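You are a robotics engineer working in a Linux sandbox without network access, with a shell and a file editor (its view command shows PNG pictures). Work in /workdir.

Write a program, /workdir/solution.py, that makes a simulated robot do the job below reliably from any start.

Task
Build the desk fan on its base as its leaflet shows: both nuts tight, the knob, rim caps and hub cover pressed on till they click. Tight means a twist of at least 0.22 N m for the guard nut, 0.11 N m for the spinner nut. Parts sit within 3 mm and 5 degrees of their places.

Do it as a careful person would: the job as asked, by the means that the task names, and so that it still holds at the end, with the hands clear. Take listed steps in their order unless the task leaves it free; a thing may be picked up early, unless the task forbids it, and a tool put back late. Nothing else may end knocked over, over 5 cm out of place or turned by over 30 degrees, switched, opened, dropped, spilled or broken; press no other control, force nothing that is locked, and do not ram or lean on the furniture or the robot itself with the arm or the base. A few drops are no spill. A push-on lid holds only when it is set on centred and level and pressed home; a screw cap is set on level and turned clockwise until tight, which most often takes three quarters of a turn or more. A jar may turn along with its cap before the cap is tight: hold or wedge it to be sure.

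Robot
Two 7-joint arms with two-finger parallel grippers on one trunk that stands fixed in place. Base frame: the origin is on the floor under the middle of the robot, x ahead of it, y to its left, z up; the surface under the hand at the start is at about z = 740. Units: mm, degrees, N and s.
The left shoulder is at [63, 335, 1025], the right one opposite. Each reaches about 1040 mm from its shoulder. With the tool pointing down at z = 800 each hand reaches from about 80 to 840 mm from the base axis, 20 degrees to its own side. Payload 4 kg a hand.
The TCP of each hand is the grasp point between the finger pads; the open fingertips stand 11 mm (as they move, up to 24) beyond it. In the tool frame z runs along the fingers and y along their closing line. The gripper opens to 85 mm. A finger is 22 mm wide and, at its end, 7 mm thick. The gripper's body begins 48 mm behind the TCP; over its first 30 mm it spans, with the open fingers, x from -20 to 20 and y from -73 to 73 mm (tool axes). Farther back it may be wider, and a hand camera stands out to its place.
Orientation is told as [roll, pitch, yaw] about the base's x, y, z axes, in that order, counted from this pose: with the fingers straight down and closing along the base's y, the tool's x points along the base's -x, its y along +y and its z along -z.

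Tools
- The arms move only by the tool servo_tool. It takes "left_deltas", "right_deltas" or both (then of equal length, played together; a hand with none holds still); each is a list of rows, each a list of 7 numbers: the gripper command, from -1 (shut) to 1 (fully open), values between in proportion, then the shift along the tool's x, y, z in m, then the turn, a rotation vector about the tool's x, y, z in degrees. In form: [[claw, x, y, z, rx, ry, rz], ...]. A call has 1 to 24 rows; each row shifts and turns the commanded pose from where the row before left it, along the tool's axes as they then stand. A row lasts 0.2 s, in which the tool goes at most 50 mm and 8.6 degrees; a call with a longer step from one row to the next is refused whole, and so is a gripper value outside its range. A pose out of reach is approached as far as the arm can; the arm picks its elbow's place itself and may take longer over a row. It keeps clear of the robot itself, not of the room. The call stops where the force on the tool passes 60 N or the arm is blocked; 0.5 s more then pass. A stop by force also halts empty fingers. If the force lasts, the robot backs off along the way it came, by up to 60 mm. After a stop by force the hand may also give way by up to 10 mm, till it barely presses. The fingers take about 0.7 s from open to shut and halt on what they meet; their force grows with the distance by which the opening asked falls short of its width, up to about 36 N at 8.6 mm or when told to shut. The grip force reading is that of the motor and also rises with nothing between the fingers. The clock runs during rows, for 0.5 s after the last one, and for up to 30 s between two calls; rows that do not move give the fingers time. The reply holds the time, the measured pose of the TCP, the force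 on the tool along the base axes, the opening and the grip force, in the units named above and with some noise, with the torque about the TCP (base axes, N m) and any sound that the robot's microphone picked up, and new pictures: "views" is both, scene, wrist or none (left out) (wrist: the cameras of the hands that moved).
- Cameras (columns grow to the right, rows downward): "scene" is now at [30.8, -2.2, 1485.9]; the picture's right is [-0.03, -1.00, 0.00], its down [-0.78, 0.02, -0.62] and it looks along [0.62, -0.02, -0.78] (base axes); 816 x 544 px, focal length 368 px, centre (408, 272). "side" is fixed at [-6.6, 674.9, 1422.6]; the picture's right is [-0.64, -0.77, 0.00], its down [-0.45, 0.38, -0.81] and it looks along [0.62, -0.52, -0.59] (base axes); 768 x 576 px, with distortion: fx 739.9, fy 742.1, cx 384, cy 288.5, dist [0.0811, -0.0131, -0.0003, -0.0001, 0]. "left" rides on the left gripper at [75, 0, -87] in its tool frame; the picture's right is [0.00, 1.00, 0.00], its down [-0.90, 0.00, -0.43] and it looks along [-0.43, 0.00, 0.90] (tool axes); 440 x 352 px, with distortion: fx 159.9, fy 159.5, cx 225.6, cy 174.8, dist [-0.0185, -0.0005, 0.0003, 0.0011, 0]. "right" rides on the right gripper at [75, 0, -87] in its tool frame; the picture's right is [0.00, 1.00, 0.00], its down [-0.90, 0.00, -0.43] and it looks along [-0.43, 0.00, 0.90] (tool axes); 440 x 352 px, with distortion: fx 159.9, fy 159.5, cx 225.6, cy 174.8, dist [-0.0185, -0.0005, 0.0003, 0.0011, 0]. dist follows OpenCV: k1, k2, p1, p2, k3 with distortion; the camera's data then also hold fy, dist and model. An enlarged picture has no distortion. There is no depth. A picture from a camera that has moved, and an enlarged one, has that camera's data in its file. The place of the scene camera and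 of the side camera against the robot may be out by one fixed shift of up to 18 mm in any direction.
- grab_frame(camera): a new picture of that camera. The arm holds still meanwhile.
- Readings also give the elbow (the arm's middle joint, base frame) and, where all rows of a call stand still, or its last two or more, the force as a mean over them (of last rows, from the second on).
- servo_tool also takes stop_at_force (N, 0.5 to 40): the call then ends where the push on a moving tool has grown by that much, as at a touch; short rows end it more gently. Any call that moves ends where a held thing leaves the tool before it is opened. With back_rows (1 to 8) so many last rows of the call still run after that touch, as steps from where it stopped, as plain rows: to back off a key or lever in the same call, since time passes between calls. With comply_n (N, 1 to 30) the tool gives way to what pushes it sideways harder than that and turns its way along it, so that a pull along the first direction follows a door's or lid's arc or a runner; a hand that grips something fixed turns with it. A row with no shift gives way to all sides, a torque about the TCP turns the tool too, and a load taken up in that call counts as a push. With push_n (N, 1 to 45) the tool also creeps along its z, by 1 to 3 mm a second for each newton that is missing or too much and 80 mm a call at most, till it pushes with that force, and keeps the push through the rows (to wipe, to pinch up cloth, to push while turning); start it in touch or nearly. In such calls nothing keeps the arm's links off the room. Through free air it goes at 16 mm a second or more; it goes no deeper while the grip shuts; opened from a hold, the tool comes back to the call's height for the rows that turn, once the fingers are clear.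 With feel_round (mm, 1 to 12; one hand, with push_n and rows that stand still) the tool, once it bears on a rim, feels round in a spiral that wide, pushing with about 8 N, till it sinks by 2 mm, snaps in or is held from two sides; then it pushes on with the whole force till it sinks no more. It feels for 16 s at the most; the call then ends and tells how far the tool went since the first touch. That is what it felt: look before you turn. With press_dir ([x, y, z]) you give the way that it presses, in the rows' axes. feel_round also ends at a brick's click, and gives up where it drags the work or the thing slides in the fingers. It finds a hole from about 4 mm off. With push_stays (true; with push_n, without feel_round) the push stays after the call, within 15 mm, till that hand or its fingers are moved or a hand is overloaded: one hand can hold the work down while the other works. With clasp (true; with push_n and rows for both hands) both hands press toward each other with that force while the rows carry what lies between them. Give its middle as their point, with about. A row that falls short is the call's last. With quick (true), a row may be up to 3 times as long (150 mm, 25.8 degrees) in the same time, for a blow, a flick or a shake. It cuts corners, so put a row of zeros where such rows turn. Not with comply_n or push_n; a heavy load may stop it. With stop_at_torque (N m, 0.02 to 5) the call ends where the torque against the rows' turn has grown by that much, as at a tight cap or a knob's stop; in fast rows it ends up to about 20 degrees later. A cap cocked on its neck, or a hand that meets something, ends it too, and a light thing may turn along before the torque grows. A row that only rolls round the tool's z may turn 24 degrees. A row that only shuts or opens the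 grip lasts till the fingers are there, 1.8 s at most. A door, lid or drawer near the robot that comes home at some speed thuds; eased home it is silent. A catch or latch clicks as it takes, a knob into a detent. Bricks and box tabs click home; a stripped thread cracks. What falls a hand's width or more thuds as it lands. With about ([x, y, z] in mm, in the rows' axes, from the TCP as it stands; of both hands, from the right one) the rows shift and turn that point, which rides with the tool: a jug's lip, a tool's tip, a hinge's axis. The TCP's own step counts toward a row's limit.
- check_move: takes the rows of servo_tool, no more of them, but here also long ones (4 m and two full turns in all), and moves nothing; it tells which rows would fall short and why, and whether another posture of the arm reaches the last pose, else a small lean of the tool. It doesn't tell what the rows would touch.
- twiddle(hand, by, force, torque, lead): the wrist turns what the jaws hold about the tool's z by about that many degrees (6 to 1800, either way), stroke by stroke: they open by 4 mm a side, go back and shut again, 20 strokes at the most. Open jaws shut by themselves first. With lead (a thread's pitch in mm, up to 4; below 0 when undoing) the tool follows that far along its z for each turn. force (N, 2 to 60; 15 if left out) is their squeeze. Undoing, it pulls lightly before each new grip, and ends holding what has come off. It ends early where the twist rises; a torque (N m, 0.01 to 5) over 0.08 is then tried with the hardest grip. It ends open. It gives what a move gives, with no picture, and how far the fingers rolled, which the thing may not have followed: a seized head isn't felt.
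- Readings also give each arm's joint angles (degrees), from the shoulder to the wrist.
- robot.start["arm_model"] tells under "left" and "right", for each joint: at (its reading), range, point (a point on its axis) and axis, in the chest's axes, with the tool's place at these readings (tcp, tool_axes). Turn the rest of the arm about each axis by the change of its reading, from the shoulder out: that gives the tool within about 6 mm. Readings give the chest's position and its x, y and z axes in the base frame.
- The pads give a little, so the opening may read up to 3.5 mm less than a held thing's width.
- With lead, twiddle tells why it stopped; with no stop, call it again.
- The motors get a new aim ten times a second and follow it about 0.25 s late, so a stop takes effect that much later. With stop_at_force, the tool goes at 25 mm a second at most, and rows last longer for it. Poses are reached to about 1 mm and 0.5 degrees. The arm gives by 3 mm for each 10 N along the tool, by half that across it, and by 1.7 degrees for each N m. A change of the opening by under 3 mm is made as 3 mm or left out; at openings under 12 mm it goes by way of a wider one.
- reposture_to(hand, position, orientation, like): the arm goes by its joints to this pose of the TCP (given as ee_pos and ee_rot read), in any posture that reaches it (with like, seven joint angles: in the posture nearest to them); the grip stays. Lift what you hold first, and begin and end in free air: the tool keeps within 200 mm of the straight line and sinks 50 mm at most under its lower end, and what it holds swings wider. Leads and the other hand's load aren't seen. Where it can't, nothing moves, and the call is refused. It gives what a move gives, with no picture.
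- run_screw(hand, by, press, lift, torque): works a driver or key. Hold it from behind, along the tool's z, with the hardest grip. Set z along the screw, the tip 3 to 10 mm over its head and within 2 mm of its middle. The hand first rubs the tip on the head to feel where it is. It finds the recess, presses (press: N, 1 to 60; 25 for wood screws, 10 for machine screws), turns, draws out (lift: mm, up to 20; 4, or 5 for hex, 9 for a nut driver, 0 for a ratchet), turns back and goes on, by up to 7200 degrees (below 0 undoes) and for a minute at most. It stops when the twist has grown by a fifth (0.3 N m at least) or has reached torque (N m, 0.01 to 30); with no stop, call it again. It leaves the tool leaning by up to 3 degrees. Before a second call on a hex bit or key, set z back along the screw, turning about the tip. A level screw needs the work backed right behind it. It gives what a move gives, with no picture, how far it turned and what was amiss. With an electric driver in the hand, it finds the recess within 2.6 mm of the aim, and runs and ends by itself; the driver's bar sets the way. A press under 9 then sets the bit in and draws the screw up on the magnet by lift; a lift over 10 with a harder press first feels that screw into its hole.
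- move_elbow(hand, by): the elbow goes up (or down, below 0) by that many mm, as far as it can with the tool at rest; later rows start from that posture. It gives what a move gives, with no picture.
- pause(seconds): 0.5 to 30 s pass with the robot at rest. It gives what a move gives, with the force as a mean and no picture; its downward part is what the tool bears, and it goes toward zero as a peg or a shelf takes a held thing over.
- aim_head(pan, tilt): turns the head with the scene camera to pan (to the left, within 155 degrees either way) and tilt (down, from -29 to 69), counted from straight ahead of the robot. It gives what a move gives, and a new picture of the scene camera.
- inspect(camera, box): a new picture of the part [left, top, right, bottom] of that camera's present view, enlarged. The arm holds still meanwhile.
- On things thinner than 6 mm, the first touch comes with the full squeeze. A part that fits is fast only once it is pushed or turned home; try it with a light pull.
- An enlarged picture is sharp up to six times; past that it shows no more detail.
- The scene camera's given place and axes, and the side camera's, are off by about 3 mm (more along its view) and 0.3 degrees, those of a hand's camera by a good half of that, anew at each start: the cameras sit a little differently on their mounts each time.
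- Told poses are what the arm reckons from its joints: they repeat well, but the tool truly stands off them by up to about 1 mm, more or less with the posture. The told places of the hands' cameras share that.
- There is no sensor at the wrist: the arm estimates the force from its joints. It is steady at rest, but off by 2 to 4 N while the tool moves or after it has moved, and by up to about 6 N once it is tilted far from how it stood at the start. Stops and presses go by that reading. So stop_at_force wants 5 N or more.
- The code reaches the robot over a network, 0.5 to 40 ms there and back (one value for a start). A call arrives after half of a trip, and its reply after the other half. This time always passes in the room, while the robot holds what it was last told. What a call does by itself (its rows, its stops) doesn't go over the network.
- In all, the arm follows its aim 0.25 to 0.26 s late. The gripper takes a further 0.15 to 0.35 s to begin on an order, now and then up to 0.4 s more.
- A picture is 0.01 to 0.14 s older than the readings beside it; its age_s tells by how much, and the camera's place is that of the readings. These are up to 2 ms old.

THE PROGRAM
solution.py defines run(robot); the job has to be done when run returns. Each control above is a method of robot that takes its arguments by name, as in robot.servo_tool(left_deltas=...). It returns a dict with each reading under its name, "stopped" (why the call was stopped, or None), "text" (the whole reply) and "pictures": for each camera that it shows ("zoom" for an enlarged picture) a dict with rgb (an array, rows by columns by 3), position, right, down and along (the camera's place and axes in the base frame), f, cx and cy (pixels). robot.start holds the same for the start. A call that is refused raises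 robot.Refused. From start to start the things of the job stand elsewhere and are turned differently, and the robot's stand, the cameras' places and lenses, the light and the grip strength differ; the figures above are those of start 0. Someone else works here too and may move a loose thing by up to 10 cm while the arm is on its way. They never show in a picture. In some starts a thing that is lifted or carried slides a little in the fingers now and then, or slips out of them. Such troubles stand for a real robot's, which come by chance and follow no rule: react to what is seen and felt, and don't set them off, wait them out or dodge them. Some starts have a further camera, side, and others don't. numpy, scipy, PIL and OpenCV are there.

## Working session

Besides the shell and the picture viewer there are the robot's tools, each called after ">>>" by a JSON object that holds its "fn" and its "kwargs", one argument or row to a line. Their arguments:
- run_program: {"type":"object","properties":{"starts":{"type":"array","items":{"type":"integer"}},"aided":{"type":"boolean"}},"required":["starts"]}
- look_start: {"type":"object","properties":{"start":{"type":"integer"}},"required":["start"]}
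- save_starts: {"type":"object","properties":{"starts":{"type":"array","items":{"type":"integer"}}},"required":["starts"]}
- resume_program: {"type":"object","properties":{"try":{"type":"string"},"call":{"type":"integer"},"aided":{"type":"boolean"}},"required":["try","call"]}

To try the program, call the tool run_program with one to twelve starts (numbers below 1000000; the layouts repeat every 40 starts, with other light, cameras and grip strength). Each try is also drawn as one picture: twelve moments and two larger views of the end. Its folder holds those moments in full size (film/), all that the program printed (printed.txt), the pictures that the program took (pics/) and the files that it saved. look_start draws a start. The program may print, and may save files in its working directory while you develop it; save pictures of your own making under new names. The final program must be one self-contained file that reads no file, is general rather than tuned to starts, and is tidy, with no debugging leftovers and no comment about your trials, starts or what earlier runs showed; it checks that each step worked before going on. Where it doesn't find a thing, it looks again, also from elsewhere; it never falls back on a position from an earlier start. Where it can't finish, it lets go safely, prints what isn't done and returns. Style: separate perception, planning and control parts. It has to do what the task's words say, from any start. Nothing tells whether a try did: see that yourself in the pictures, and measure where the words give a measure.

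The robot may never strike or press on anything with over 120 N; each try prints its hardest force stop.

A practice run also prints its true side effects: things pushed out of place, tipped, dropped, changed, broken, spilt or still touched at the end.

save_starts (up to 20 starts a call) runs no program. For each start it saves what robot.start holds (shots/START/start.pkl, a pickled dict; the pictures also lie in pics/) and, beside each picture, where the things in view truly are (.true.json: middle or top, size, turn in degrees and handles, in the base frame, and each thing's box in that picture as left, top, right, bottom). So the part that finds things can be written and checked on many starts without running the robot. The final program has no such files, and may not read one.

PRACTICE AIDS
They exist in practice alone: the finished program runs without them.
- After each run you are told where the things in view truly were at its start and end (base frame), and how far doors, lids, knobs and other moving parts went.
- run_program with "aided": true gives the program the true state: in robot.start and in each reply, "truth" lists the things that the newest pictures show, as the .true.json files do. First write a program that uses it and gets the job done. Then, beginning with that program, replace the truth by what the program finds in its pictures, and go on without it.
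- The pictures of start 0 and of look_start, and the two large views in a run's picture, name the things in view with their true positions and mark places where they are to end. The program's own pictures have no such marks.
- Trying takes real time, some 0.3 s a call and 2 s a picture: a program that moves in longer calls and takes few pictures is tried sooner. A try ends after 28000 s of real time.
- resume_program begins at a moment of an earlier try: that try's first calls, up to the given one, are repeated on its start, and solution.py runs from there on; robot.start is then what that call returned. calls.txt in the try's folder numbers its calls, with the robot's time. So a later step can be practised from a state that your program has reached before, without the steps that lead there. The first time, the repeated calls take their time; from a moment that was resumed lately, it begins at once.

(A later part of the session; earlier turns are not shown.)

>>> {"fn": "run_program", "kwargs": {
  "starts": [372,373,374,375,376,377,378,379,380,381,382,383]
}}

```text
start 372: the program ran to its end; ended at 805 s after 401 calls; force stops 0; side effects: none; picture: runs/075_start372/film.png
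truly, at the start (base frame, mm): desk fan base middle [574.0, 90.0, 818.0], turned -91.0 degrees; pegged fan guard middle [641.0, 285.0, 770.0], turned -90.0 degrees; fan propeller middle [554.0, -122.0, 757.0], turned -94.0 degrees; domed fan guard middle [643.0, -278.0, 767.0], turned -94.0 degrees; guard nut middle [696.0, 425.0, 750.0], turned -90.0 degrees; spinner nut middle [626.0, 425.0, 751.0], turned -90.0 degrees; rim cap middle [509.0, 370.0, 751.0], turned -90.0 degrees; rim cap middle [509.0, 320.0, 751.0], turned -90.0 degrees; rim cap middle [509.0, 270.0, 751.0], turned -90.0 degrees; rim cap middle [509.0, 220.0, 751.0], turned -90.0 degrees; hub cover middle [515.0, -322.0, 752.0], turned -82.0 degrees; fan speed knob middle [458.0, 494.0, 748.0], turned -136.0 degrees; fan nuts tray middle [611.0, 325.0, 745.0], turned -90.0 degrees; fan blade tray middle [604.0, -203.0, 745.0], turned -94.0 degrees; teal t-shirt middle [864.0, 193.0, 788.0], its own corners (two of the hem, then the upper outer ends) [[770.0, 184.0, 749.0], [874.0, 212.0, 746.0], [783.0, 64.0, 756.0], [795.0, 252.0, 745.0]], the middle of its top edge [974.0, 160.0, 749.0], 12% lying open
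truly, at the end (base frame, mm): desk fan base middle [384.0, 48.0, 818.0], turned -90.0 degrees; pegged fan guard middle [415.0, 47.0, 866.0], turned -90.0 degrees; fan propeller middle [417.0, 40.0, 874.0], turned -80.0 degrees; domed fan guard middle [415.0, 47.0, 899.0], turned -90.0 degrees; guard nut middle [415.0, 48.0, 851.0], turned -147.0 degrees; spinner nut middle [415.0, 48.0, 895.0], turned -146.0 degrees; rim cap middle [351.0, 111.0, 890.0], turned -149.0 degrees; rim cap middle [479.0, 111.0, 890.0], turned -45.0 degrees; rim cap middle [479.0, -16.0, 890.0], turned -119.0 degrees; rim cap middle [352.0, -16.0, 890.0], turned 142.0 degrees; hub cover middle [415.0, 47.0, 919.0], turned -49.0 degrees; fan speed knob middle [310.0, 48.0, 776.0], turned 89.0 degrees; stock card middle [90.0, -567.0, 851.0], turned -176.0 degrees; fan nuts tray middle [611.0, 325.0, 745.0], turned -90.0 degrees
Fitted the knob.
Fitted the pegged guard.
Fitted the guard nut.
Fitted the propeller.
Fitted the spinner nut.
Fitted the domed guard.
Fitted the rim cap.
Fitted the rim cap.
Fitted the rim cap.
Fitted the rim cap.
Fitted the hub cover.

start 373: the program ran to its end; ended at 836 s after 412 calls; force stops 0; side effects: none; picture: runs/075_start373/film.png
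truly, at the start (base frame, mm): desk fan base middle [707.0, 16.0, 818.0], turned 80.0 degrees; pegged fan guard middle [718.0, 239.0, 770.0], turned -93.0 degrees; fan propeller middle [644.0, -196.0, 757.0], turned -92.0 degrees; domed fan guard middle [737.0, -348.0, 767.0], turned -92.0 degrees; guard nut middle [780.0, 376.0, 750.0], turned -93.0 degrees; spinner nut middle [710.0, 379.0, 751.0], turned -93.0 degrees; rim cap middle [591.0, 330.0, 751.0], turned -93.0 degrees; rim cap middle [588.0, 280.0, 751.0], turned -93.0 degrees; rim cap middle [586.0, 230.0, 751.0], turned -93.0 degrees; rim cap middle [583.0, 180.0, 751.0], turned -93.0 degrees; hub cover middle [786.0, -207.0, 752.0], turned -47.0 degrees; fan speed knob middle [641.0, 388.0, 752.0], turned -93.0 degrees
truly, at the end (base frame, mm): desk fan base middle [555.0, -17.0, 818.0], turned 81.0 degrees; pegged fan guard middle [524.0, -12.0, 866.0], turned -98.0 degrees; fan propeller middle [526.0, -20.0, 874.0], turned -75.0 degrees; domed fan guard middle [524.0, -12.0, 899.0], turned -98.0 degrees; guard nut middle [524.0, -12.0, 851.0], turned -132.0 degrees; spinner nut middle [524.0, -12.0, 895.0], turned -130.0 degrees; rim cap middle [578.0, -84.0, 890.0], turned -145.0 degrees; rim cap middle [452.0, -66.0, 890.0], turned -35.0 degrees; rim cap middle [471.0, 60.0, 890.0], turned -144.0 degrees; rim cap middle [596.0, 41.0, 890.0], turned -38.0 degrees; hub cover middle [524.0, -12.0, 919.0], turned -161.0 degrees; fan speed knob middle [628.0, -28.0, 776.0], turned -138.0 degrees; stock card middle [190.0, -617.0, 851.0], turned -176.0 degrees
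Fitted the knob.
Fitted the pegged guard.
Fitted the guard nut.
Fitted the propeller.
Fitted the spinner nut.
Fitted the domed guard.
Fitted the rim cap.
Fitted the rim cap.
Fitted the rim cap.
Fitted the rim cap.
Fitted the hub cover.

start 374: the program ran to its end; ended at 949 s after 463 calls; force stops 0; side effects: none; picture: runs/075_start374/film.png
truly, at the start (base frame, mm): desk fan base middle [630.0, 20.0, 818.0], turned -77.0 degrees; pegged fan guard middle [641.0, 235.0, 770.0], turned -90.0 degrees; fan propeller middle [536.0, -199.0, 757.0], turned -83.0 degrees; domed fan guard middle [652.0, -335.0, 767.0], turned -83.0 degrees; guard nut middle [696.0, 375.0, 750.0], turned -90.0 degrees; spinner nut middle [626.0, 375.0, 751.0], turned -90.0 degrees; rim cap middle [509.0, 320.0, 751.0], turned -90.0 degrees; rim cap middle [509.0, 270.0, 751.0], turned -90.0 degrees; rim cap middle [509.0, 220.0, 751.0], turned -90.0 degrees; rim cap middle [509.0, 170.0, 751.0], turned -90.0 degrees; hub cover middle [464.0, -314.0, 753.0], turned 7.0 degrees; fan speed knob middle [526.0, 475.0, 748.0], turned -107.0 degrees; fan nuts tray middle [611.0, 275.0, 745.0], turned -90.0 degrees; fan blade tray middle [601.0, -269.0, 745.0], turned -83.0 degrees
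truly, at the end (base frame, mm): desk fan base middle [420.0, -21.0, 818.0], turned -77.0 degrees; pegged fan guard middle [451.0, -14.0, 866.0], turned -77.0 degrees; fan propeller middle [455.0, -21.0, 874.0], turned -59.0 degrees; domed fan guard middle [451.0, -14.0, 899.0], turned -77.0 degrees; guard nut middle [451.0, -14.0, 851.0], turned -133.0 degrees; spinner nut middle [451.0, -14.0, 895.0], turned -134.0 degrees; rim cap middle [374.0, 33.0, 890.0], turned -125.0 degrees; rim cap middle [498.0, 62.0, 890.0], turned -23.0 degrees; rim cap middle [527.0, -62.0, 890.0], turned -98.0 degrees; rim cap middle [403.0, -91.0, 890.0], turned 161.0 degrees; hub cover middle [451.0, -14.0, 919.0], turned 97.0 degrees; fan speed knob middle [348.0, -37.0, 776.0], turned -158.0 degrees; stock card middle [90.0, -617.0, 851.0], turned -176.0 degrees
Fitted the knob.
Fitted the pegged guard.
Fitted the guard nut.
Fitted the propeller.
Fitted the spinner nut.
Fitted the domed guard.
Fitted the rim cap.
Trouble: the fingers did not get the rim cap.
Fitted the rim cap.
Fitted the rim cap.
Fitted the rim cap.
Fitted the hub cover.

start 375: the program ran to its end; ended at 821 s after 394 calls; force stops 0; side effects: none; picture: runs/075_start375/film.png
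truly, at the start (base frame, mm): desk fan base middle [688.0, 20.0, 818.0], turned 95.0 degrees; pegged fan guard middle [660.0, 240.0, 770.0], turned -91.0 degrees; fan propeller middle [589.0, -214.0, 757.0], turned -86.0 degrees; domed fan guard middle [698.0, -356.0, 767.0], turned -86.0 degrees; guard nut middle [718.0, 379.0, 750.0], turned -91.0 degrees; spinner nut middle [648.0, 380.0, 751.0], turned -91.0 degrees; rim cap middle [530.0, 328.0, 751.0], turned -91.0 degrees; rim cap middle [529.0, 278.0, 751.0], turned -91.0 degrees; rim cap middle [527.0, 228.0, 751.0], turned -91.0 degrees; rim cap middle [526.0, 178.0, 751.0], turned -91.0 degrees; hub cover middle [715.0, -216.0, 752.0], turned -56.0 degrees; fan speed knob middle [518.0, 494.0, 748.0], turned 76.0 degrees; fan blade tray middle [650.0, -288.0, 745.0], turned -86.0 degrees; fan nuts tray middle [631.0, 281.0, 745.0], turned -91.0 degrees
truly, at the end (base frame, mm): desk fan base middle [546.0, -11.0, 818.0], turned 95.0 degrees; pegged fan guard middle [515.0, -14.0, 866.0], turned -85.0 degrees; fan propeller middle [518.0, -21.0, 874.0], turned -64.0 degrees; domed fan guard middle [516.0, -14.0, 899.0], turned -85.0 degrees; guard nut middle [515.0, -14.0, 851.0], turned -135.0 degrees; spinner nut middle [515.0, -14.0, 895.0], turned -131.0 degrees; rim cap middle [585.0, -71.0, 890.0], turned -128.0 degrees; rim cap middle [458.0, -83.0, 890.0], turned 155.0 degrees; rim cap middle [446.0, 44.0, 890.0], turned -120.0 degrees; rim cap middle [573.0, 55.0, 890.0], turned -16.0 degrees; hub cover middle [516.0, -14.0, 919.0], turned -36.0 degrees; fan speed knob middle [620.0, -4.0, 776.0], turned 28.0 degrees; stock card middle [140.0, -617.0, 851.0], turned -176.0 degrees
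Fitted the knob.
Fitted the pegged guard.
Fitted the guard nut.
Fitted the propeller.
Fitted the spinner nut.
Fitted the domed guard.
Fitted the rim cap.
Fitted the rim cap.
Fitted the rim cap.
Fitted the rim cap.
Fitted the hub cover.

start 376: the program ran to its end; ended at 931 s after 466 calls; force stops 0; side effects: none; picture: runs/075_start376/film.png
truly, at the start (base frame, mm): desk fan base middle [621.0, 90.0, 818.0], turned -90.0 degrees; pegged fan guard middle [631.0, 294.0, 770.0], turned -87.0 degrees; fan propeller middle [549.0, -133.0, 757.0], turned -94.0 degrees; domed fan guard middle [636.0, -288.0, 767.0], turned -94.0 degrees; guard nut middle [679.0, 436.0, 750.0], turned -87.0 degrees; spinner nut middle [609.0, 433.0, 751.0], turned -87.0 degrees; rim cap middle [495.0, 373.0, 751.0], turned -87.0 degrees; rim cap middle [497.0, 323.0, 751.0], turned -87.0 degrees; rim cap middle [500.0, 273.0, 751.0], turned -87.0 degrees; rim cap middle [502.0, 223.0, 751.0], turned -87.0 degrees; hub cover middle [507.0, -241.0, 752.0], turned -106.0 degrees; fan speed knob middle [504.0, 456.0, 752.0], turned -88.0 degrees; fan blade tray middle [598.0, -214.0, 745.0], turned -94.0 degrees; fan nuts tray middle [599.0, 332.0, 745.0], turned -87.0 degrees
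truly, at the end (base frame, mm): desk fan base middle [410.0, 41.0, 818.0], turned -89.0 degrees; pegged fan guard middle [442.0, 42.0, 866.0], turned 2.0 degrees; fan propeller middle [443.0, 35.0, 874.0], turned -74.0 degrees; domed fan guard middle [442.0, 42.0, 899.0], turned -88.0 degrees; guard nut middle [441.0, 42.0, 851.0], turned -133.0 degrees; spinner nut middle [441.0, 42.0, 895.0], turned -146.0 degrees; rim cap middle [376.0, 104.0, 890.0], turned -150.0 degrees; rim cap middle [504.0, 107.0, 890.0], turned -28.0 degrees; rim cap middle [507.0, -20.0, 890.0], turned -126.0 degrees; rim cap middle [380.0, -23.0, 890.0], turned 145.0 degrees; hub cover middle [442.0, 42.0, 919.0], turned -72.0 degrees; fan speed knob middle [336.0, 40.0, 776.0], turned 142.0 degrees; stock card middle [90.0, -567.0, 851.0], turned -176.0 degrees; fan nuts tray middle [599.0, 332.0, 745.0], turned -87.0 degrees
Fitted the knob.
Trouble: the pegged guard is not on its seat.
Fitted the pegged guard.
Fitted the guard nut.
Fitted the propeller.
Fitted the spinner nut.
Trouble: the domed guard is not where it was.
Fitted the domed guard.
Fitted the rim cap.
Fitted the rim cap.
Fitted the rim cap.
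Fitted the rim cap.
Fitted the hub cover.

start 377: the program ran to its end; ended at 818 s after 401 calls; force stops 0; side effects: none; picture: runs/075_start377/film.png
truly, at the start (base frame, mm): desk fan base middle [573.0, -75.0, 818.0], turned -96.0 degrees; pegged fan guard middle [641.0, 135.0, 770.0], turned -90.0 degrees; fan propeller middle [552.0, -323.0, 757.0], turned -92.0 degrees; domed fan guard middle [645.0, -476.0, 767.0], turned -92.0 degrees; guard nut middle [696.0, 275.0, 750.0], turned -90.0 degrees; spinner nut middle [626.0, 275.0, 751.0], turned -90.0 degrees; rim cap middle [509.0, 220.0, 751.0], turned -90.0 degrees; rim cap middle [509.0, 170.0, 751.0], turned -90.0 degrees; rim cap middle [509.0, 120.0, 751.0], turned -90.0 degrees; rim cap middle [509.0, 70.0, 751.0], turned -90.0 degrees; hub cover middle [524.0, -510.0, 752.0], turned 180.0 degrees; fan speed knob middle [557.0, 408.0, 748.0], turned 21.0 degrees; fan blade tray middle [604.0, -402.0, 745.0], turned -92.0 degrees; fan nuts tray middle [611.0, 175.0, 745.0], turned -90.0 degrees
truly, at the end (base frame, mm): desk fan base middle [397.0, -104.0, 818.0], turned -95.0 degrees; pegged fan guard middle [427.0, -107.0, 866.0], turned -95.0 degrees; fan propeller middle [430.0, -114.0, 874.0], turned -68.0 degrees; domed fan guard middle [427.0, -107.0, 899.0], turned -5.0 degrees; guard nut middle [427.0, -107.0, 851.0], turned -135.0 degrees; spinner nut middle [427.0, -107.0, 895.0], turned -127.0 degrees; rim cap middle [370.0, -38.0, 890.0], turned -116.0 degrees; rim cap middle [496.0, -50.0, 890.0], turned -32.0 degrees; rim cap middle [485.0, -176.0, 890.0], turned -113.0 degrees; rim cap middle [358.0, -165.0, 890.0], turned 156.0 degrees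; hub cover middle [427.0, -107.0, 919.0], turned -123.0 degrees; fan speed knob middle [323.0, -97.0, 776.0], turned -41.0 degrees; fan blade tray middle [604.0, -402.0, 745.0], turned -92.0 degrees
Fitted the knob.
Fitted the pegged guard.
Fitted the guard nut.
Fitted the propeller.
Fitted the spinner nut.
Fitted the domed guard.
Fitted the rim cap.
Fitted the rim cap.
Fitted the rim cap.
Fitted the rim cap.
Fitted the hub cover.

start 378: the program ran to its end; ended at 813 s after 402 calls; force stops 0; side effects: none; picture: runs/075_start378/film.png
truly, at the start (base frame, mm): desk fan base middle [626.0, -69.0, 818.0], turned -84.0 degrees; pegged fan guard middle [691.0, 135.0, 770.0], turned -90.0 degrees; fan propeller middle [586.0, -323.0, 757.0], turned -89.0 degrees; domed fan guard middle [686.0, -471.0, 767.0], turned -89.0 degrees; guard nut middle [746.0, 275.0, 750.0], turned -90.0 degrees; spinner nut middle [676.0, 275.0, 751.0], turned -90.0 degrees; rim cap middle [559.0, 220.0, 751.0], turned -90.0 degrees; rim cap middle [559.0, 170.0, 751.0], turned -90.0 degrees; rim cap middle [559.0, 120.0, 751.0], turned -90.0 degrees; rim cap middle [559.0, 70.0, 751.0], turned -90.0 degrees; hub cover middle [527.0, -491.0, 752.0], turned 12.0 degrees; fan speed knob middle [526.0, 382.0, 748.0], turned 102.0 degrees; fan nuts tray middle [661.0, 175.0, 745.0], turned -90.0 degrees; fan blade tray middle [642.0, -399.0, 745.0], turned -89.0 degrees; teal t-shirt middle [914.0, 43.0, 788.0], its own corners (two of the hem, then the upper outer ends) [[820.0, 34.0, 749.0], [924.0, 62.0, 746.0], [833.0, -86.0, 756.0], [845.0, 102.0, 745.0]], the middle of its top edge [1024.0, 10.0, 749.0], 12% lying open
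truly, at the end (base frame, mm): desk fan base middle [416.0, -97.0, 818.0], turned -84.0 degrees; pegged fan guard middle [447.0, -94.0, 866.0], turned -84.0 degrees; fan propeller middle [452.0, -100.0, 874.0], turned -53.0 degrees; domed fan guard middle [446.0, -94.0, 899.0], turned -84.0 degrees; guard nut middle [447.0, -94.0, 851.0], turned -140.0 degrees; spinner nut middle [447.0, -94.0, 895.0], turned -132.0 degrees; rim cap middle [377.0, -37.0, 890.0], turned -110.0 degrees; rim cap middle [504.0, -24.0, 890.0], turned -20.0 degrees; rim cap middle [517.0, -151.0, 890.0], turned -97.0 degrees; rim cap middle [390.0, -164.0, 890.0], turned 166.0 degrees; hub cover middle [446.0, -94.0, 919.0], turned 50.0 degrees; fan speed knob middle [342.0, -105.0, 776.0], turned 63.0 degrees; stock card middle [140.0, -717.0, 851.0], turned -176.0 degrees; fan blade tray middle [642.0, -399.0, 745.0], turned -89.0 degrees
Fitted the knob.
Fitted the pegged guard.
Fitted the guard nut.
Fitted the propeller.
Fitted the spinner nut.
Fitted the domed guard.
Fitted the rim cap.
Fitted the rim cap.
Fitted the rim cap.
Fitted the rim cap.
Fitted the hub cover.

start 379: the program ran to its end; ended at 834 s after 396 calls; force stops 0; side effects: none; picture: runs/075_start379/film.png
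truly, at the start (base frame, mm): desk fan base middle [554.0, 15.0, 818.0], turned 91.0 degrees; pegged fan guard middle [607.0, 217.0, 770.0], turned -88.0 degrees; fan propeller middle [536.0, -207.0, 757.0], turned -85.0 degrees; domed fan guard middle [646.0, -347.0, 767.0], turned -85.0 degrees; guard nut middle [657.0, 359.0, 750.0], turned -88.0 degrees; spinner nut middle [587.0, 357.0, 751.0], turned -88.0 degrees; rim cap middle [472.0, 297.0, 751.0], turned -88.0 degrees; rim cap middle [473.0, 247.0, 751.0], turned -88.0 degrees; rim cap middle [475.0, 197.0, 751.0], turned -88.0 degrees; rim cap middle [477.0, 147.0, 751.0], turned -88.0 degrees; hub cover middle [495.0, -328.0, 752.0], turned 59.0 degrees; fan speed knob middle [507.0, 461.0, 748.0], turned 118.0 degrees; fan nuts tray middle [575.0, 256.0, 745.0], turned -88.0 degrees; fan blade tray middle [597.0, -279.0, 745.0], turned -85.0 degrees
truly, at the end (base frame, mm): desk fan base middle [450.0, -34.0, 818.0], turned 91.0 degrees; pegged fan guard middle [418.0, -34.0, 866.0], turned -89.0 degrees; fan propeller middle [422.0, -41.0, 874.0], turned -60.0 degrees; domed fan guard middle [418.0, -34.0, 899.0], turned 1.0 degrees; guard nut middle [419.0, -34.0, 851.0], turned -149.0 degrees; spinner nut middle [419.0, -34.0, 895.0], turned -126.0 degrees; rim cap middle [483.0, -97.0, 890.0], turned -131.0 degrees; rim cap middle [356.0, -99.0, 890.0], turned 152.0 degrees; rim cap middle [353.0, 28.0, 890.0], turned -108.0 degrees; rim cap middle [481.0, 31.0, 890.0], turned -28.0 degrees; hub cover middle [418.0, -34.0, 919.0], turned 106.0 degrees; fan speed knob middle [524.0, -32.0, 776.0], turned 67.0 degrees; stock card middle [90.0, -617.0, 851.0], turned -176.0 degrees; fan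 blade tray middle [597.0, -279.0, 745.0], turned -85.0 degrees; fan nuts tray middle [575.0, 256.0, 745.0], turned -88.0 degrees
Fitted the knob.
Fitted the pegged guard.
Fitted the guard nut.
Fitted the propeller.
Fitted the spinner nut.
Fitted the domed guard.
Fitted the rim cap.
Fitted the rim cap.
Fitted the rim cap.
Fitted the rim cap.
Fitted the hub cover.

start 380: the program ran to its end; ended at 578 s after 325 calls; force stops 0; side effects: none; picture: runs/075_start380/film.png
truly, at the start (base frame, mm): desk fan base middle [660.0, -67.0, 818.0], turned 86.0 degrees; pegged fan guard middle [668.0, 140.0, 770.0], turned -87.0 degrees; fan propeller middle [489.0, -353.0, 755.0], turned 158.0 degrees; domed fan guard middle [674.0, -453.0, 767.0], turned -168.0 degrees; guard nut middle [715.0, 283.0, 750.0], turned -87.0 degrees; spinner nut middle [645.0, 279.0, 751.0], turned -87.0 degrees; rim cap middle [531.0, 218.0, 751.0], turned -87.0 degrees; rim cap middle [534.0, 168.0, 751.0], turned -87.0 degrees; rim cap middle [537.0, 118.0, 751.0], turned -87.0 degrees; rim cap middle [539.0, 68.0, 751.0], turned -87.0 degrees; hub cover middle [677.0, -306.0, 752.0], turned -171.0 degrees; fan speed knob middle [533.0, 403.0, 748.0], turned -164.0 degrees; fan nuts tray middle [636.0, 178.0, 745.0], turned -87.0 degrees
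truly, at the end (base frame, mm): desk fan base middle [466.0, -97.0, 818.0], turned 86.0 degrees; pegged fan guard middle [435.0, -95.0, 866.0], turned -94.0 degrees; fan propeller middle [429.0, -107.0, 907.0], turned 161.0 degrees; domed fan guard middle [674.0, -453.0, 767.0], turned -168.0 degrees; guard nut middle [436.0, -95.0, 851.0], turned -125.0 degrees; spinner nut middle [645.0, 279.0, 751.0], turned -87.0 degrees; rim cap middle [531.0, 218.0, 751.0], turned -87.0 degrees; rim cap middle [534.0, 168.0, 751.0], turned -87.0 degrees; rim cap middle [537.0, 118.0, 751.0], turned -87.0 degrees; rim cap middle [539.0, 68.0, 751.0], turned -87.0 degrees; hub cover middle [677.0, -306.0, 752.0], turned -171.0 degrees; fan speed knob middle [540.0, -102.0, 776.0], turned 135.0 degrees; stock card middle [140.0, -717.0, 851.0], turned -176.0 degrees; fan blade tray middle [658.0, -397.0, 745.0], turned -94.0 degrees
Fitted the knob.
Fitted the pegged guard.
Fitted the guard nut.
Trouble: the right arm was stopped: stopped in row 4 (right hand): the held thing left the tool; the commanded pose is now the measured one.
Trouble: the propeller is not where it was.
Trouble: the propeller is not where it was.
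Trouble: the propeller is not where it was.
Trouble: the propeller is not where it was.
Trouble: the propeller is not where it was.
Trouble: the propeller is not where it was.
Trouble: the propeller is not where it was.
Not done: propeller, spinner nut, domed guard, rim cap, rim cap, rim cap, rim cap, hub cover.

start 381: the program ran to its end; ended at 858 s after 425 calls; force stops 0; side effects: none; picture: runs/075_start381/film.png
truly, at the start (base frame, mm): desk fan base middle [667.0, 20.0, 818.0], turned -105.0 degrees; pegged fan guard middle [669.0, 284.0, 770.0], turned -85.0 degrees; fan propeller middle [594.0, -198.0, 757.0], turned -87.0 degrees; domed fan guard middle [699.0, -342.0, 767.0], turned -87.0 degrees; guard nut middle [710.0, 429.0, 750.0], turned -85.0 degrees; spinner nut middle [640.0, 422.0, 751.0], turned -85.0 degrees; rim cap middle [529.0, 356.0, 751.0], turned -85.0 degrees; rim cap middle [534.0, 307.0, 751.0], turned -85.0 degrees; rim cap middle [539.0, 257.0, 751.0], turned -85.0 degrees; rim cap middle [544.0, 207.0, 751.0], turned -85.0 degrees; hub cover middle [566.0, -328.0, 752.0], turned 50.0 degrees; fan speed knob middle [555.0, 438.0, 752.0], turned -150.0 degrees; fan nuts tray middle [635.0, 321.0, 745.0], turned -85.0 degrees; fan blade tray middle [653.0, -272.0, 745.0], turned -87.0 degrees
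truly, at the end (base frame, mm): desk fan base middle [496.0, 18.0, 818.0], turned -104.0 degrees; pegged fan guard middle [527.0, 10.0, 866.0], turned -104.0 degrees; fan propeller middle [529.0, 3.0, 874.0], turned -70.0 degrees; domed fan guard middle [527.0, 10.0, 899.0], turned -14.0 degrees; guard nut middle [526.0, 10.0, 851.0], turned -128.0 degrees; spinner nut middle [526.0, 10.0, 895.0], turned -127.0 degrees; rim cap middle [481.0, 88.0, 890.0], turned -141.0 degrees; rim cap middle [604.0, 56.0, 890.0], turned -49.0 degrees; rim cap middle [573.0, -67.0, 890.0], turned -135.0 degrees; rim cap middle [449.0, -36.0, 890.0], turned -48.0 degrees; hub cover middle [527.0, 10.0, 919.0], turned 89.0 degrees; fan speed knob middle [425.0, 36.0, 776.0], turned 64.0 degrees; stock card middle [140.0, -617.0, 851.0], turned -176.0 degrees; fan nuts tray middle [635.0, 321.0, 745.0], turned -85.0 degrees
Fitted the knob.
Fitted the pegged guard.
Fitted the guard nut.
Fitted the propeller.
Fitted the spinner nut.
Fitted the domed guard.
Fitted the rim cap.
Fitted the rim cap.
Trouble: the fingers did not get the rim cap.
Fitted the rim cap.
Fitted the rim cap.
Fitted the hub cover.

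start 382: the program ran to its end; ended at 818 s after 401 calls; force stops 0; side effects: none; picture: runs/075_start382/film.png
truly, at the start (base frame, mm): desk fan base middle [613.0, -87.0, 818.0], turned -98.0 degrees; pegged fan guard middle [641.0, 135.0, 770.0], turned -90.0 degrees; fan propeller middle [544.0, -286.0, 757.0], turned -93.0 degrees; domed fan guard middle [634.0, -440.0, 767.0], turned -93.0 degrees; guard nut middle [696.0, 275.0, 750.0], turned -90.0 degrees; spinner nut middle [626.0, 275.0, 751.0], turned -90.0 degrees; rim cap middle [509.0, 220.0, 751.0], turned -90.0 degrees; rim cap middle [509.0, 170.0, 751.0], turned -90.0 degrees; rim cap middle [509.0, 120.0, 751.0], turned -90.0 degrees; rim cap middle [509.0, 70.0, 751.0], turned -90.0 degrees; hub cover middle [706.0, -289.0, 752.0], turned -18.0 degrees; fan speed knob middle [390.0, 293.0, 748.0], turned 156.0 degrees; fan blade tray middle [595.0, -366.0, 745.0], turned -93.0 degrees; fan nuts tray middle [611.0, 175.0, 745.0], turned -90.0 degrees; desk fan leaflet middle [880.0, -410.0, 873.0], turned -89.0 degrees; teal t-shirt middle [864.0, 43.0, 788.0], its own corners (two of the hem, then the upper outer ends) [[770.0, 34.0, 749.0], [874.0, 62.0, 746.0], [783.0, -86.0, 756.0], [795.0, 102.0, 745.0]], the middle of its top edge [974.0, 10.0, 749.0], 12% lying open
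truly, at the end (base frame, mm): desk fan base middle [395.0, -105.0, 818.0], turned -98.0 degrees; pegged fan guard middle [426.0, -109.0, 866.0], turned -98.0 degrees; fan propeller middle [429.0, -116.0, 874.0], turned -65.0 degrees; domed fan guard middle [427.0, -109.0, 899.0], turned -8.0 degrees; guard nut middle [426.0, -109.0, 851.0], turned -140.0 degrees; spinner nut middle [426.0, -109.0, 895.0], turned -134.0 degrees; rim cap middle [372.0, -38.0, 890.0], turned -125.0 degrees; rim cap middle [498.0, -55.0, 890.0], turned -36.0 degrees; rim cap middle [481.0, -181.0, 890.0], turned -113.0 degrees; rim cap middle [355.0, -164.0, 890.0], turned 140.0 degrees; hub cover middle [427.0, -109.0, 919.0], turned -138.0 degrees; fan speed knob middle [322.0, -94.0, 776.0], turned 106.0 degrees; fan blade tray middle [595.0, -366.0, 745.0], turned -93.0 degrees
Fitted the knob.
Fitted the pegged guard.
Fitted the guard nut.
Fitted the propeller.
Fitted the spinner nut.
Fitted the domed guard.
Fitted the rim cap.
Fitted the rim cap.
Fitted the rim cap.
Fitted the rim cap.
Fitted the hub cover.

start 383: the program ran to its end; ended at 828 s after 409 calls; force stops 0; side effects: none; picture: runs/075_start383/film.png
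truly, at the start (base frame, mm): desk fan base middle [611.0, -31.0, 818.0], turned 81.0 degrees; pegged fan guard middle [614.0, 193.0, 770.0], turned -89.0 degrees; fan propeller middle [570.0, -234.0, 757.0], turned 75.0 degrees; domed fan guard middle [644.0, -411.0, 767.0], turned -91.0 degrees; guard nut middle [666.0, 335.0, 750.0], turned -89.0 degrees; spinner nut middle [596.0, 333.0, 751.0], turned -89.0 degrees; rim cap middle [480.0, 276.0, 751.0], turned -89.0 degrees; rim cap middle [482.0, 226.0, 751.0], turned -89.0 degrees; rim cap middle [483.0, 176.0, 751.0], turned -89.0 degrees; rim cap middle [484.0, 126.0, 751.0], turned -89.0 degrees; hub cover middle [518.0, -404.0, 752.0], turned 102.0 degrees; fan speed knob middle [463.0, 434.0, 748.0], turned -61.0 degrees; fan nuts tray middle [583.0, 233.0, 745.0], turned -89.0 degrees; fan blade tray middle [603.0, -338.0, 745.0], turned -91.0 degrees; desk fan leaflet middle [874.0, -334.0, 873.0], turned -91.0 degrees; teal t-shirt middle [864.0, 93.0, 788.0], its own corners (two of the hem, then the upper outer ends) [[770.0, 84.0, 749.0], [874.0, 112.0, 746.0], [783.0, -36.0, 756.0], [795.0, 152.0, 745.0]], the middle of its top edge [974.0, 60.0, 749.0], 12% lying open
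truly, at the end (base frame, mm): desk fan base middle [502.0, -72.0, 818.0], turned 82.0 degrees; pegged fan guard middle [471.0, -67.0, 866.0], turned -98.0 degrees; fan propeller middle [469.0, -59.0, 874.0], turned 101.0 degrees; domed fan guard middle [472.0, -67.0, 899.0], turned -8.0 degrees; guard nut middle [471.0, -67.0, 851.0], turned -128.0 degrees; spinner nut middle [471.0, -67.0, 895.0], turned -109.0 degrees; rim cap middle [526.0, -139.0, 890.0], turned -135.0 degrees; rim cap middle [399.0, -122.0, 890.0], turned 146.0 degrees; rim cap middle [417.0, 4.0, 890.0], turned -130.0 degrees; rim cap middle [543.0, -13.0, 890.0], turned -18.0 degrees; hub cover middle [472.0, -67.0, 919.0], turned 133.0 degrees; fan speed knob middle [575.0, -82.0, 776.0], turned -108.0 degrees; fan blade tray middle [603.0, -338.0, 745.0], turned -91.0 degrees; stock card middle [90.0, -667.0, 851.0], turned -176.0 degrees
Fitted the knob.
Fitted the pegged guard.
Fitted the guard nut.
Fitted the propeller.
Fitted the spinner nut.
Fitted the domed guard.
Fitted the rim cap.
Fitted the rim cap.
Fitted the rim cap.
Fitted the rim cap.
Fitted the hub cover.
```

```bash
cd /workdir; ls runs/075_start380/pics | grep png | tail -60 | tr '\n' ' '; grep -n "" runs/075_start380/calls.txt | sed -n 148,200p | cut -d: -f2 | tr '\n' ';'
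```

```text
263_zoom.png 264_zoom.png 265_zoom.png 266_zoom.png 268_zoom.png 272_scene.png 273_zoom.png 274_zoom.png 276_zoom.png 278_zoom.png 280_zoom.png 281_zoom.png 282_zoom.png 283_zoom.png 284_zoom.png 286_zoom.png 290_scene.png 291_zoom.png 292_zoom.png 294_zoom.png 296_zoom.png 298_zoom.png 299_zoom.png 300_zoom.png 301_zoom.png 302_zoom.png 304_zoom.png 309_scene.png 310_zoom.png 311_zoom.png 314_zoom.png 316_zoom.png 318_zoom.png 319_zoom.png 320_zoom.png 321_zoom.png 322_zoom.png 324_zoom.png 328_scene.png 329_zoom.png 330_zoom.png 332_zoom.png 334_zoom.png 336_zoom.png 337_zoom.png 338_zoom.png 339_zoom.png 340_zoom.png 342_zoom.png 346_scene.png 347_zoom.png 348_zoom.png 350_zoom.png 352_zoom.png 354_zoom.png 355_zoom.png 356_zoom.png 357_zoom.png 358_zoom.png 360_zoom.png 148 295.1 s servo_tool;149 328.7 s twiddle;150 341.3 s twiddle;151 342.4 s servo_tool;152 343.9 s servo_tool;153 345.1 s servo_tool;154 345.1 s inspect;155 345.3 s inspect;156 345.5 s inspect;157 346.8 s servo_tool;158 353.0 s servo_tool;159 354.7 s servo_tool;160 356.6 s reposture_to;161 358.4 s servo_tool;162 359.4 s servo_tool;163 364.7 s servo_tool;164 366.0 s servo_tool;165 366.1 s inspect;166 367.8 s servo_tool;167 371.1 s servo_tool;168 371.1 s inspect;169 372.2 s servo_tool;170 375.9 s servo_tool;171 377.9 s servo_tool;172 379.9 s servo_tool;173 383.2 s servo_tool;174 385.1 s servo_tool;175 388.6 s servo_tool;176 391.9 s servo_tool;177 393.0 s servo_tool;178 394.6 s servo_tool;179 396.2 s servo_tool;180 396.2 s inspect;181 399.7 s servo_tool;182 399.7 s inspect;183 400.8 s servo_tool;184 404.5 s servo_tool;185 406.3 s servo_tool;186 408.2 s servo_tool;187 409.9 s servo_tool;188 411.6 s servo_tool;189 411.6 s inspect;190 411.9 s inspect;191 413.1 s servo_tool;192 413.8 s servo_tool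;193 416.4 s servo_tool;194 417.1 s servo_tool;195 418.1 s aim_head;196 418.2 s inspect;197 418.4 s inspect;198 422.1 s servo_tool;199 422.1 s inspect;200 423.3 s servo_tool;
```

View /workdir/runs/075_start380/film.png

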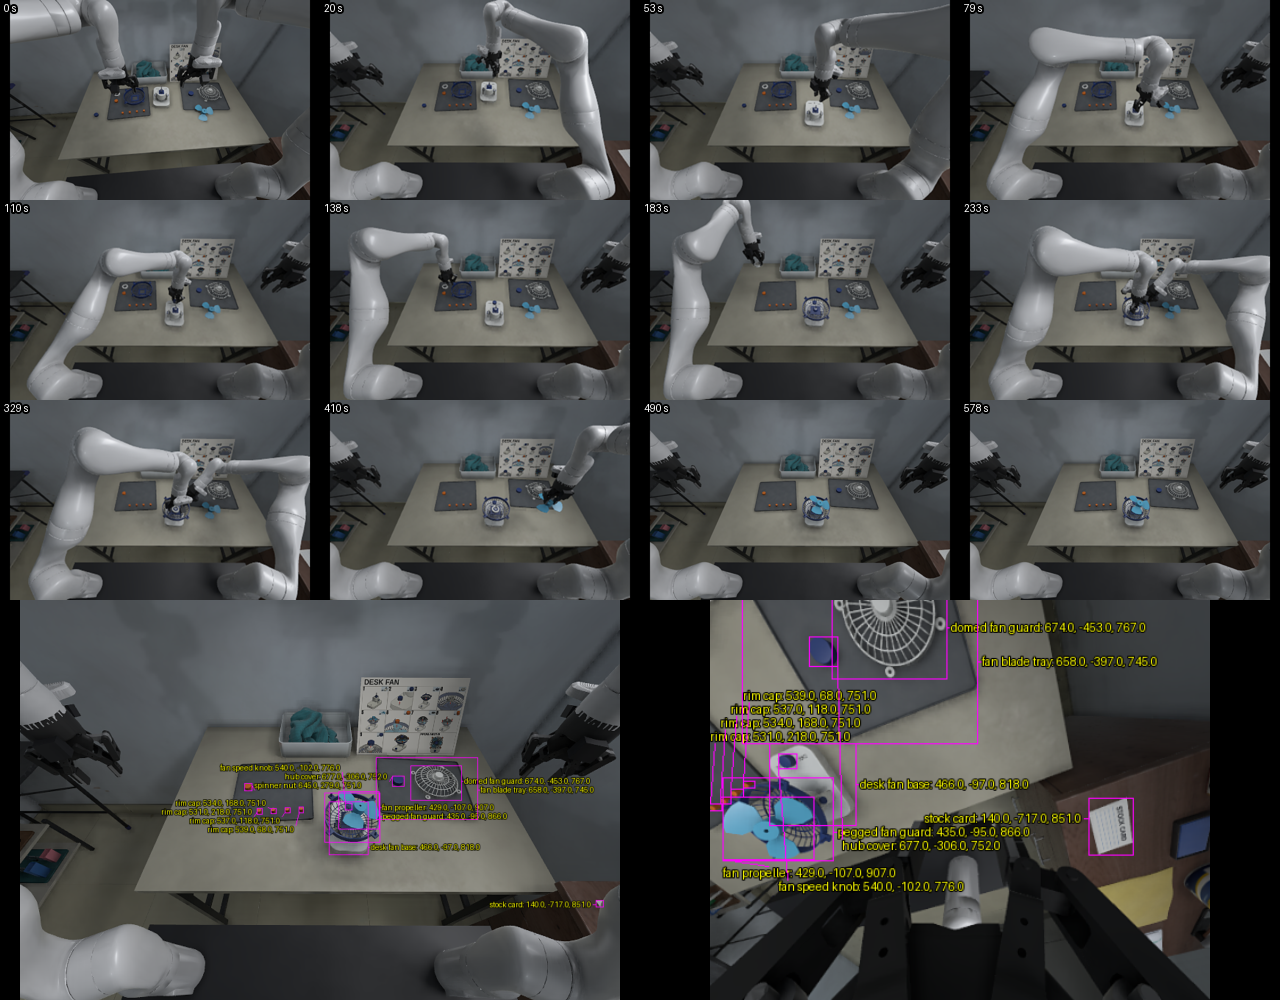

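```bash
cd /workdir && cat > tmp/ps.py <<'E'
import sys,cv2,numpy as np
def sheet(fs,out,n=4,size=400):
    ims=[]
    for f in fs:
        im=cv2.imread(f); h,w=im.shape[:2]; s=size/max(h,w)
        im=cv2.resize(im,(int(w*s),int(h*s)),interpolation=cv2.INTER_AREA); c=np.zeros((int(size*.8),size,3),np.uint8); c[:im.shape[0],:im.shape[1]]=im[:c.shape[0]]
        cv2.putText(c,f.split('/')[-1],(4,16),0,0.5,(0,0,255),1); ims.append(c)
    while len(ims)%n: ims.append(ims[0]*0)
    cv2.imwrite(out,np.vstack([np.hstack(ims[i:i+n]) for i in range(0,len(ims),n)]))
sheet(sys.argv[2:],sys.argv[1])
E
python3 tmp/ps.py tmp/s.png runs/075_start380/pics/{347,350,352,354,355,356,357,360}_zoom.png; sed -n 200,216p runs/075_start380/calls.txt | tr '\n' ';'
```

```text
200 423.3 s servo_tool;201 423.3 s inspect;202 424.4 s servo_tool;203 424.5 s inspect;204 425.0 s inspect;205 426.1 s inspect;206 426.6 s inspect;207 427.8 s inspect;208 431.9 s servo_tool;209 431.9 s inspect;210 434.8 s servo_tool;211 434.9 s inspect;212 437.0 s servo_tool;213 438.2 s servo_tool;214 441.7 s servo_tool;215 442.4 s servo_tool;216 443.5 s aim_head;
```

View /workdir/tmp/s.png

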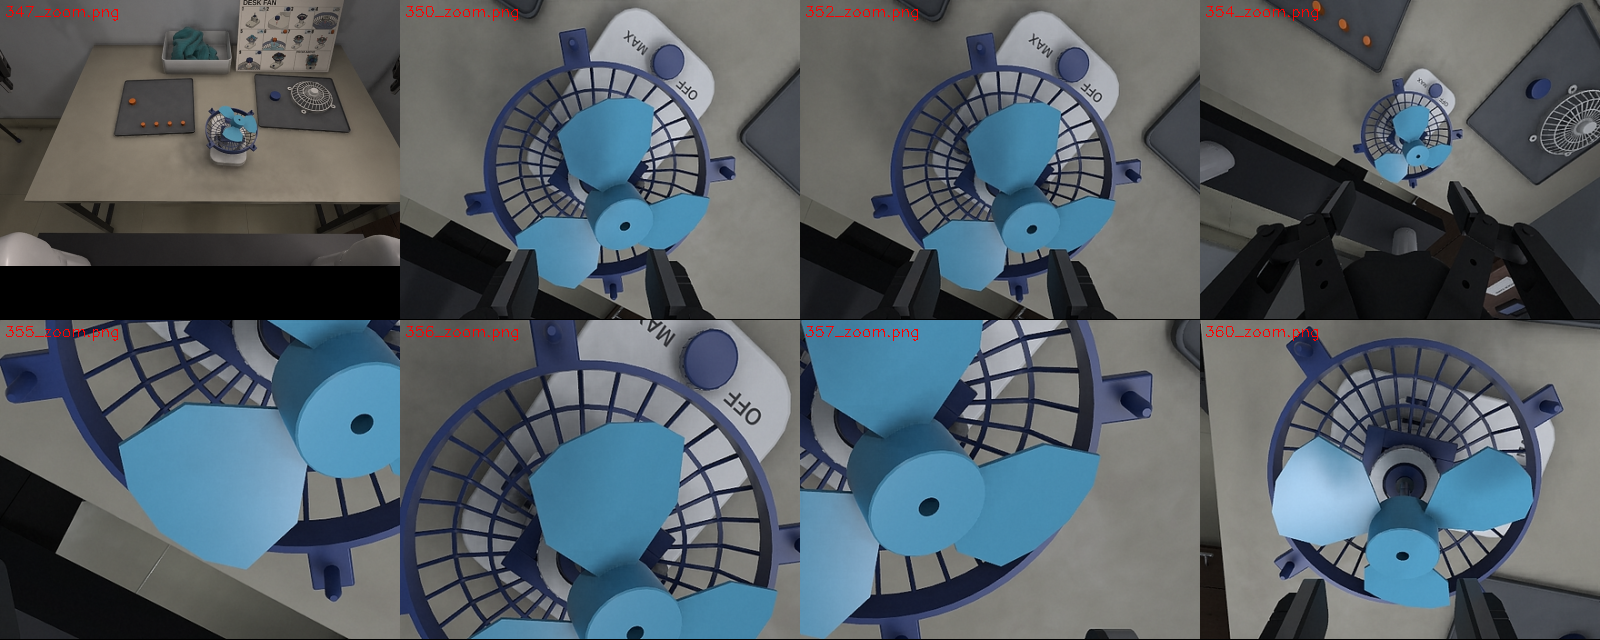

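```bash
cd /workdir && cat runs/075_start380/pics/360_zoom.json | head -c 700; echo; sed -n '/^class View/,/^def fit_mount/p' src/d_fit.py; cat tmp/dbg.py | head -50
```

```text
{"position": [420.2, -33.3, 1071.6], "right": [0.9899, 0.1422, -0.0034], "down": [0.1299, -0.8932, 0.4303], "along": [0.0581, -0.4264, -0.9027], "f": 375.4, "cx": 221.9, "cy": 238.6, "age_s": 0.025}
class View:
    """An undistorted picture, its camera, and the robot's own parts that stand in it."""

    def __init__(self, picture, mount, gains, screens=()):
        self.picture, self.screens = picture, list(screens)
        self.told = camera_pose(picture)
        self.pose = self.told @ mount
        self.f = picture["f"]
        self.centre = np.array([picture["cx"], picture["cy"]]) - 0.5
        self.rgb = cv2.GaussianBlur(picture["rgb"].astype(np.float32), (0, 0), 0.8)
        self.rgb *= np.float32(gains)
        self.size = np.array(self.rgb.shape[1::-1])
        self.cues = np.dstack([self.rgb.mean(2), self.rgb[..., 2] - self.rgb[..., 0]])

    def project(self, points):
        local = (points - self.pose.p) @ self.pose.R
        return local[..., :2] / np.maximum(local[..., 2:], 1.0) * self.f + self.centre

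    def rays(self, pixels):
        flat = (pixels - self.centre) / self.f
        return unit(np.c_[flat, np.ones(len(flat))] @ self.pose.R.T)

    def shows(self, pixels, margin=0):
        return ((pixels >= margin) & (pixels < self.size - 1 - margin)).all(-1)

    def mm_per_pixel(self, point):
        return max((point - self.pose.p) @ self.pose.R[:, 2], 30.0) / self.f

    def sample(self, image, pixels):
        pixels = pixels.astype(np.float32)
        return cv2.remap(image, pixels[..., 0], pixels[..., 1], cv2.INTER_LINEAR,
                         borderMode=cv2.BORDER_REPLICATE)


class Model:
    """Parts that move as one, as (part, place in the model). Other parts may hide some of it:
    those near it, and those that may be on it and would move with it."""

    def __init__(self, members, near=(), maybe=()):
        self.members, self.near, self.maybe = list(members), list(near), list(maybe)

    @staticmethod
    def of(part, near=()):
        return Model([(part, Pose())], near)


def _visible_edges(view, solids, pose, screens, spacing):
    """Outline points that stand out in a view, their normals in it, and the sign of each step."""
    scale = view.mm_per_pixel(pose.p)
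    eye = pose.inverse()(view.pose.p)
    points, outward = [], []
    for solid in solids:
        if solid.sharp:
            for p, along, out, rounding in solid.outline(eye, scale * spacing):
                across = unit(np.cross(along, p - eye))
                across *= np.where((across * out).sum(1) < 0, -1, 1)[:, None]
                points.append(p + rounding * across)
                outward.append(across)
    points, outward = np.concatenate(points), np.concatenate(outward)
    pixels = view.project(pose(points))
    inside = view.shows(pixels, 3)
    points, outward, pixels = points[inside], outward[inside], pixels[inside]
    normals = unit(view.project(pose(points + 0.1 * outward)) - pixels)

    sides = np.r_[pixels - 1.5 * normals, pixels + max(1.5, 0.7 / scale) * normals]
    depths, tones = first_hit(view.pose.p, view.rays(sides), [(solids, pose)] + screens)
    inner_depth, outer_depth = depths.reshape(2, -1) - np.linalg.norm(points - eye, axis=1)
    inner, outer = tones.reshape(2, -1)
    seen = (np.abs(inner_depth) < 8) & (outer_depth > -2) & (inner != HAND) & (outer != HAND)
    stands_out = (outer_depth > 4) & ((inner != NAVY) | (outer != NAVY))
    keep = seen & ((inner != outer) | stands_out)
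    return points[keep], normals[keep], np.sign(BLUENESS[outer] - BLUENESS[inner])[keep]


class Outline:
    """The edge points of a model that a view should show."""

    def __init__(self, view, model, pose, spacing=4.0):
        placed = [(part, pose @ local) for part, local in model.members + model.maybe] + model.near
        pieces = []
        for index, (part, local) in enumerate(model.members):
            screens = [(other.cover, at) for k, (other, at) in enumerate(placed) if k != index]
            points, normals, sign = _visible_edges(
                view, part.solids, pose @ local, screens + view.screens, spacing)
            pieces.append((local(points), normals, sign))
        self.view = view
        self.points, self.normals, self.sign = map(np.concatenate, zip(*pieces))

    def steps(self, spots, width):
        """The steps in brightness and in blueness across each edge at these pixels."""
        across = width * self.normals[:, None]
        outer = self.view.sample(self.view.cues, spots + across)
        inner = self.view.sample(self.view.cues, spots - across)
        sign = self.sign[:, None]
        change = outer - inner
        step = np.where(sign != 0, sign * change[..., 1], 0.8 * np.abs(change[..., 0]))
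        return step, (outer[..., 0] + inner[..., 0]) / 2 + 20

    def find(self, pose, reach):
        """Offsets to the nearest strong edges along the normals, and their strengths."""
        offsets = np.arange(-reach, reach + 0.01, 0.5)
        pixels = self.view.project(pose(self.points))
        step, level = self.steps(pixels[:, None] + offsets[:, None] * self.normals[:, None], 1.2)
        contrast = step / level.mean(1, keepdims=True)
        best = (contrast * (1 - 0.4 * (offsets / reach) ** 2)).argmax(1)
        best = np.clip(best, 1, len(offsets) - 2)
        a, b, c = (contrast[np.arange(len(best)), best + k] for k in (-1, 0, 1))
        found = (b > 0.045) & (b >= a - 0.02) & (b >= c - 0.02)
        fraction = np.clip(0.5 * (a - c) / np.minimum(a - 2 * b + c, -1e-6), -1, 1)
        return offsets[best] + 0.5 * fraction, np.where(found, np.minimum(b / 0.2, 1), 0)

    def slopes(self, pose):
        """How each edge moves along its normal, in pixels, as its point moves in the room."""
        view = self.view
        local = (pose(self.points) - view.pose.p) @ view.pose.R
        flat = local[:, :2] / local[:, 2:]
        slope = np.c_[self.normals, -(self.normals * flat).sum(1)] * view.f / local[:, 2:]
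        return slope @ view.pose.R.T

    def evidence(self, pose, reach):
        """Offsets and weights of the edges; a view counts as about 30 free points."""
        offsets, strength = self.find(pose, reach)
        weights = strength / (1 + (offsets / (0.4 * reach)) ** 2) ** 2
        return offsets, weights * min(1.0, 30 / max(weights.sum(), 1e-6)) / 0.5 ** 2


def slide_to_fit(view, model, pose, reach, turns=(0.0,)):
    """The best of many level shifts of up to reach, and of the given turns, of a pose."""
    scale = view.mm_per_pixel(pose.p)
    pitch = max(min(2.5 * scale, 2.0), reach / 12)
    steps = pitch * np.arange(-12, 13)
    shifts = np.array([(x, y, 0) for x in steps for y in steps if np.hypot(x, y) <= reach + pitch])
    best_score, best = -1.0, pose
    for angle in turns:
        turned = Pose(pose.p, pose.R @ turn(UP * angle))
        outline = Outline(view, model, turned, spacing=8)
        if len(outline.points) >= 8:
            spots = view.project(turned(outline.points)[:, None] + shifts)
            step, level = outline.steps(spots, max(2.0, 0.7 * pitch / scale))
            scores = np.clip(step / level / 0.4, -0.5, 1).mean(0)
            if scores.max() > best_score:
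                best_score, best = scores.max(), turned.shifted(shifts[scores.argmax()])
    return best


def fit_pose(views, model, pose, spread, slack=2.0):
    """Refines a pose; also gives the share of the outline that is found within slack pixels.

    spread: how far the pose may be off in x, y, z and about these axes.
    """
    start, stiffness = pose, 1 / np.square(spread)
    for index, reach in enumerate(slack * np.array([3.5, 2.5, 2, 1.5, 1.25, 1.25])):
        if index % 2 == 0:
            outlines = [Outline(view, model, pose) for view in views]
            outlines = [outline for outline in outlines if len(outline.points) >= 8]
        if not outlines:
            return start, 0.0
        moved = np.r_[pose.p - start.p, rotvec_of(pose.R @ start.R.T)]
        matrix, vector = np.diag(stiffness), -stiffness * moved
        for outline in outlines:
            offsets, weights = outline.evidence(pose, reach)
            slope = outline.slopes(pose)
            rows = np.c_[slope, np.radians(np.cross(outline.points @ pose.R.T, slope))]
            matrix += rows.T @ (rows * weights[:, None])
            vector += rows.T @ (weights * offsets)
        pose = pose.nudged(np.linalg.solve(matrix, vector))
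    offsets, strength = np.concatenate([o.find(pose, 2 * slack) for o in outlines], axis=1)
    return pose, float(((np.abs(offsets) < slack) & (strength > 0)).mean())


def fit_mount(views, model, pose, reaches=(9, 7, 5, 4, 3, 2.5, 2.5)):


def overlay(view, model, pose, name=None, scale=1.5):
    o=Outline(view,model,pose)
    im=cv2.resize((255*np.clip(view.rgb[:,:,::-1]/255.,0,1)**0.7).astype(np.uint8),None,fx=scale,fy=scale,interpolation=cv2.INTER_CUBIC)
    if len(o.points):
        off,st=o.find(pose,4)
        for u,d,s in zip(view.project(pose(o.points)),off,st):
            cv2.circle(im,tuple(np.round(((u+.5)*scale-.5)*16).astype(int)),14,(0,255,0) if s>0 and abs(d)<2 else (0,0,255),-1,cv2.LINE_AA,4)
    if name: cv2.imwrite(name+'.jpg',im)
    return im
def show(p): return f"{p.p.round(1)} yaw {p.yaw:.1f} tilt {p.tilt:.1f}"
TRUE_NAMES={'base':'desk fan base','pegged guard':'pegged fan guard','propeller':'fan propeller','domed guard':'domed fan guard','knob':'fan speed knob'}
def true_poses(things,part):
    out=[]
    for t in things:
        if t['name']==TRUE_NAMES.get(part.name,part.name):
            p=np.r_[t['centre'][:2],t['foot_top_z'][0]]; yaw=t['yaw']
            if part is BASE: yaw-=90; p=p-31*heading(yaw)
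            if part is PROPELLER: p=p-8*heading(yaw)
            out.append(Pose.level(p,yaw))
    return out
```

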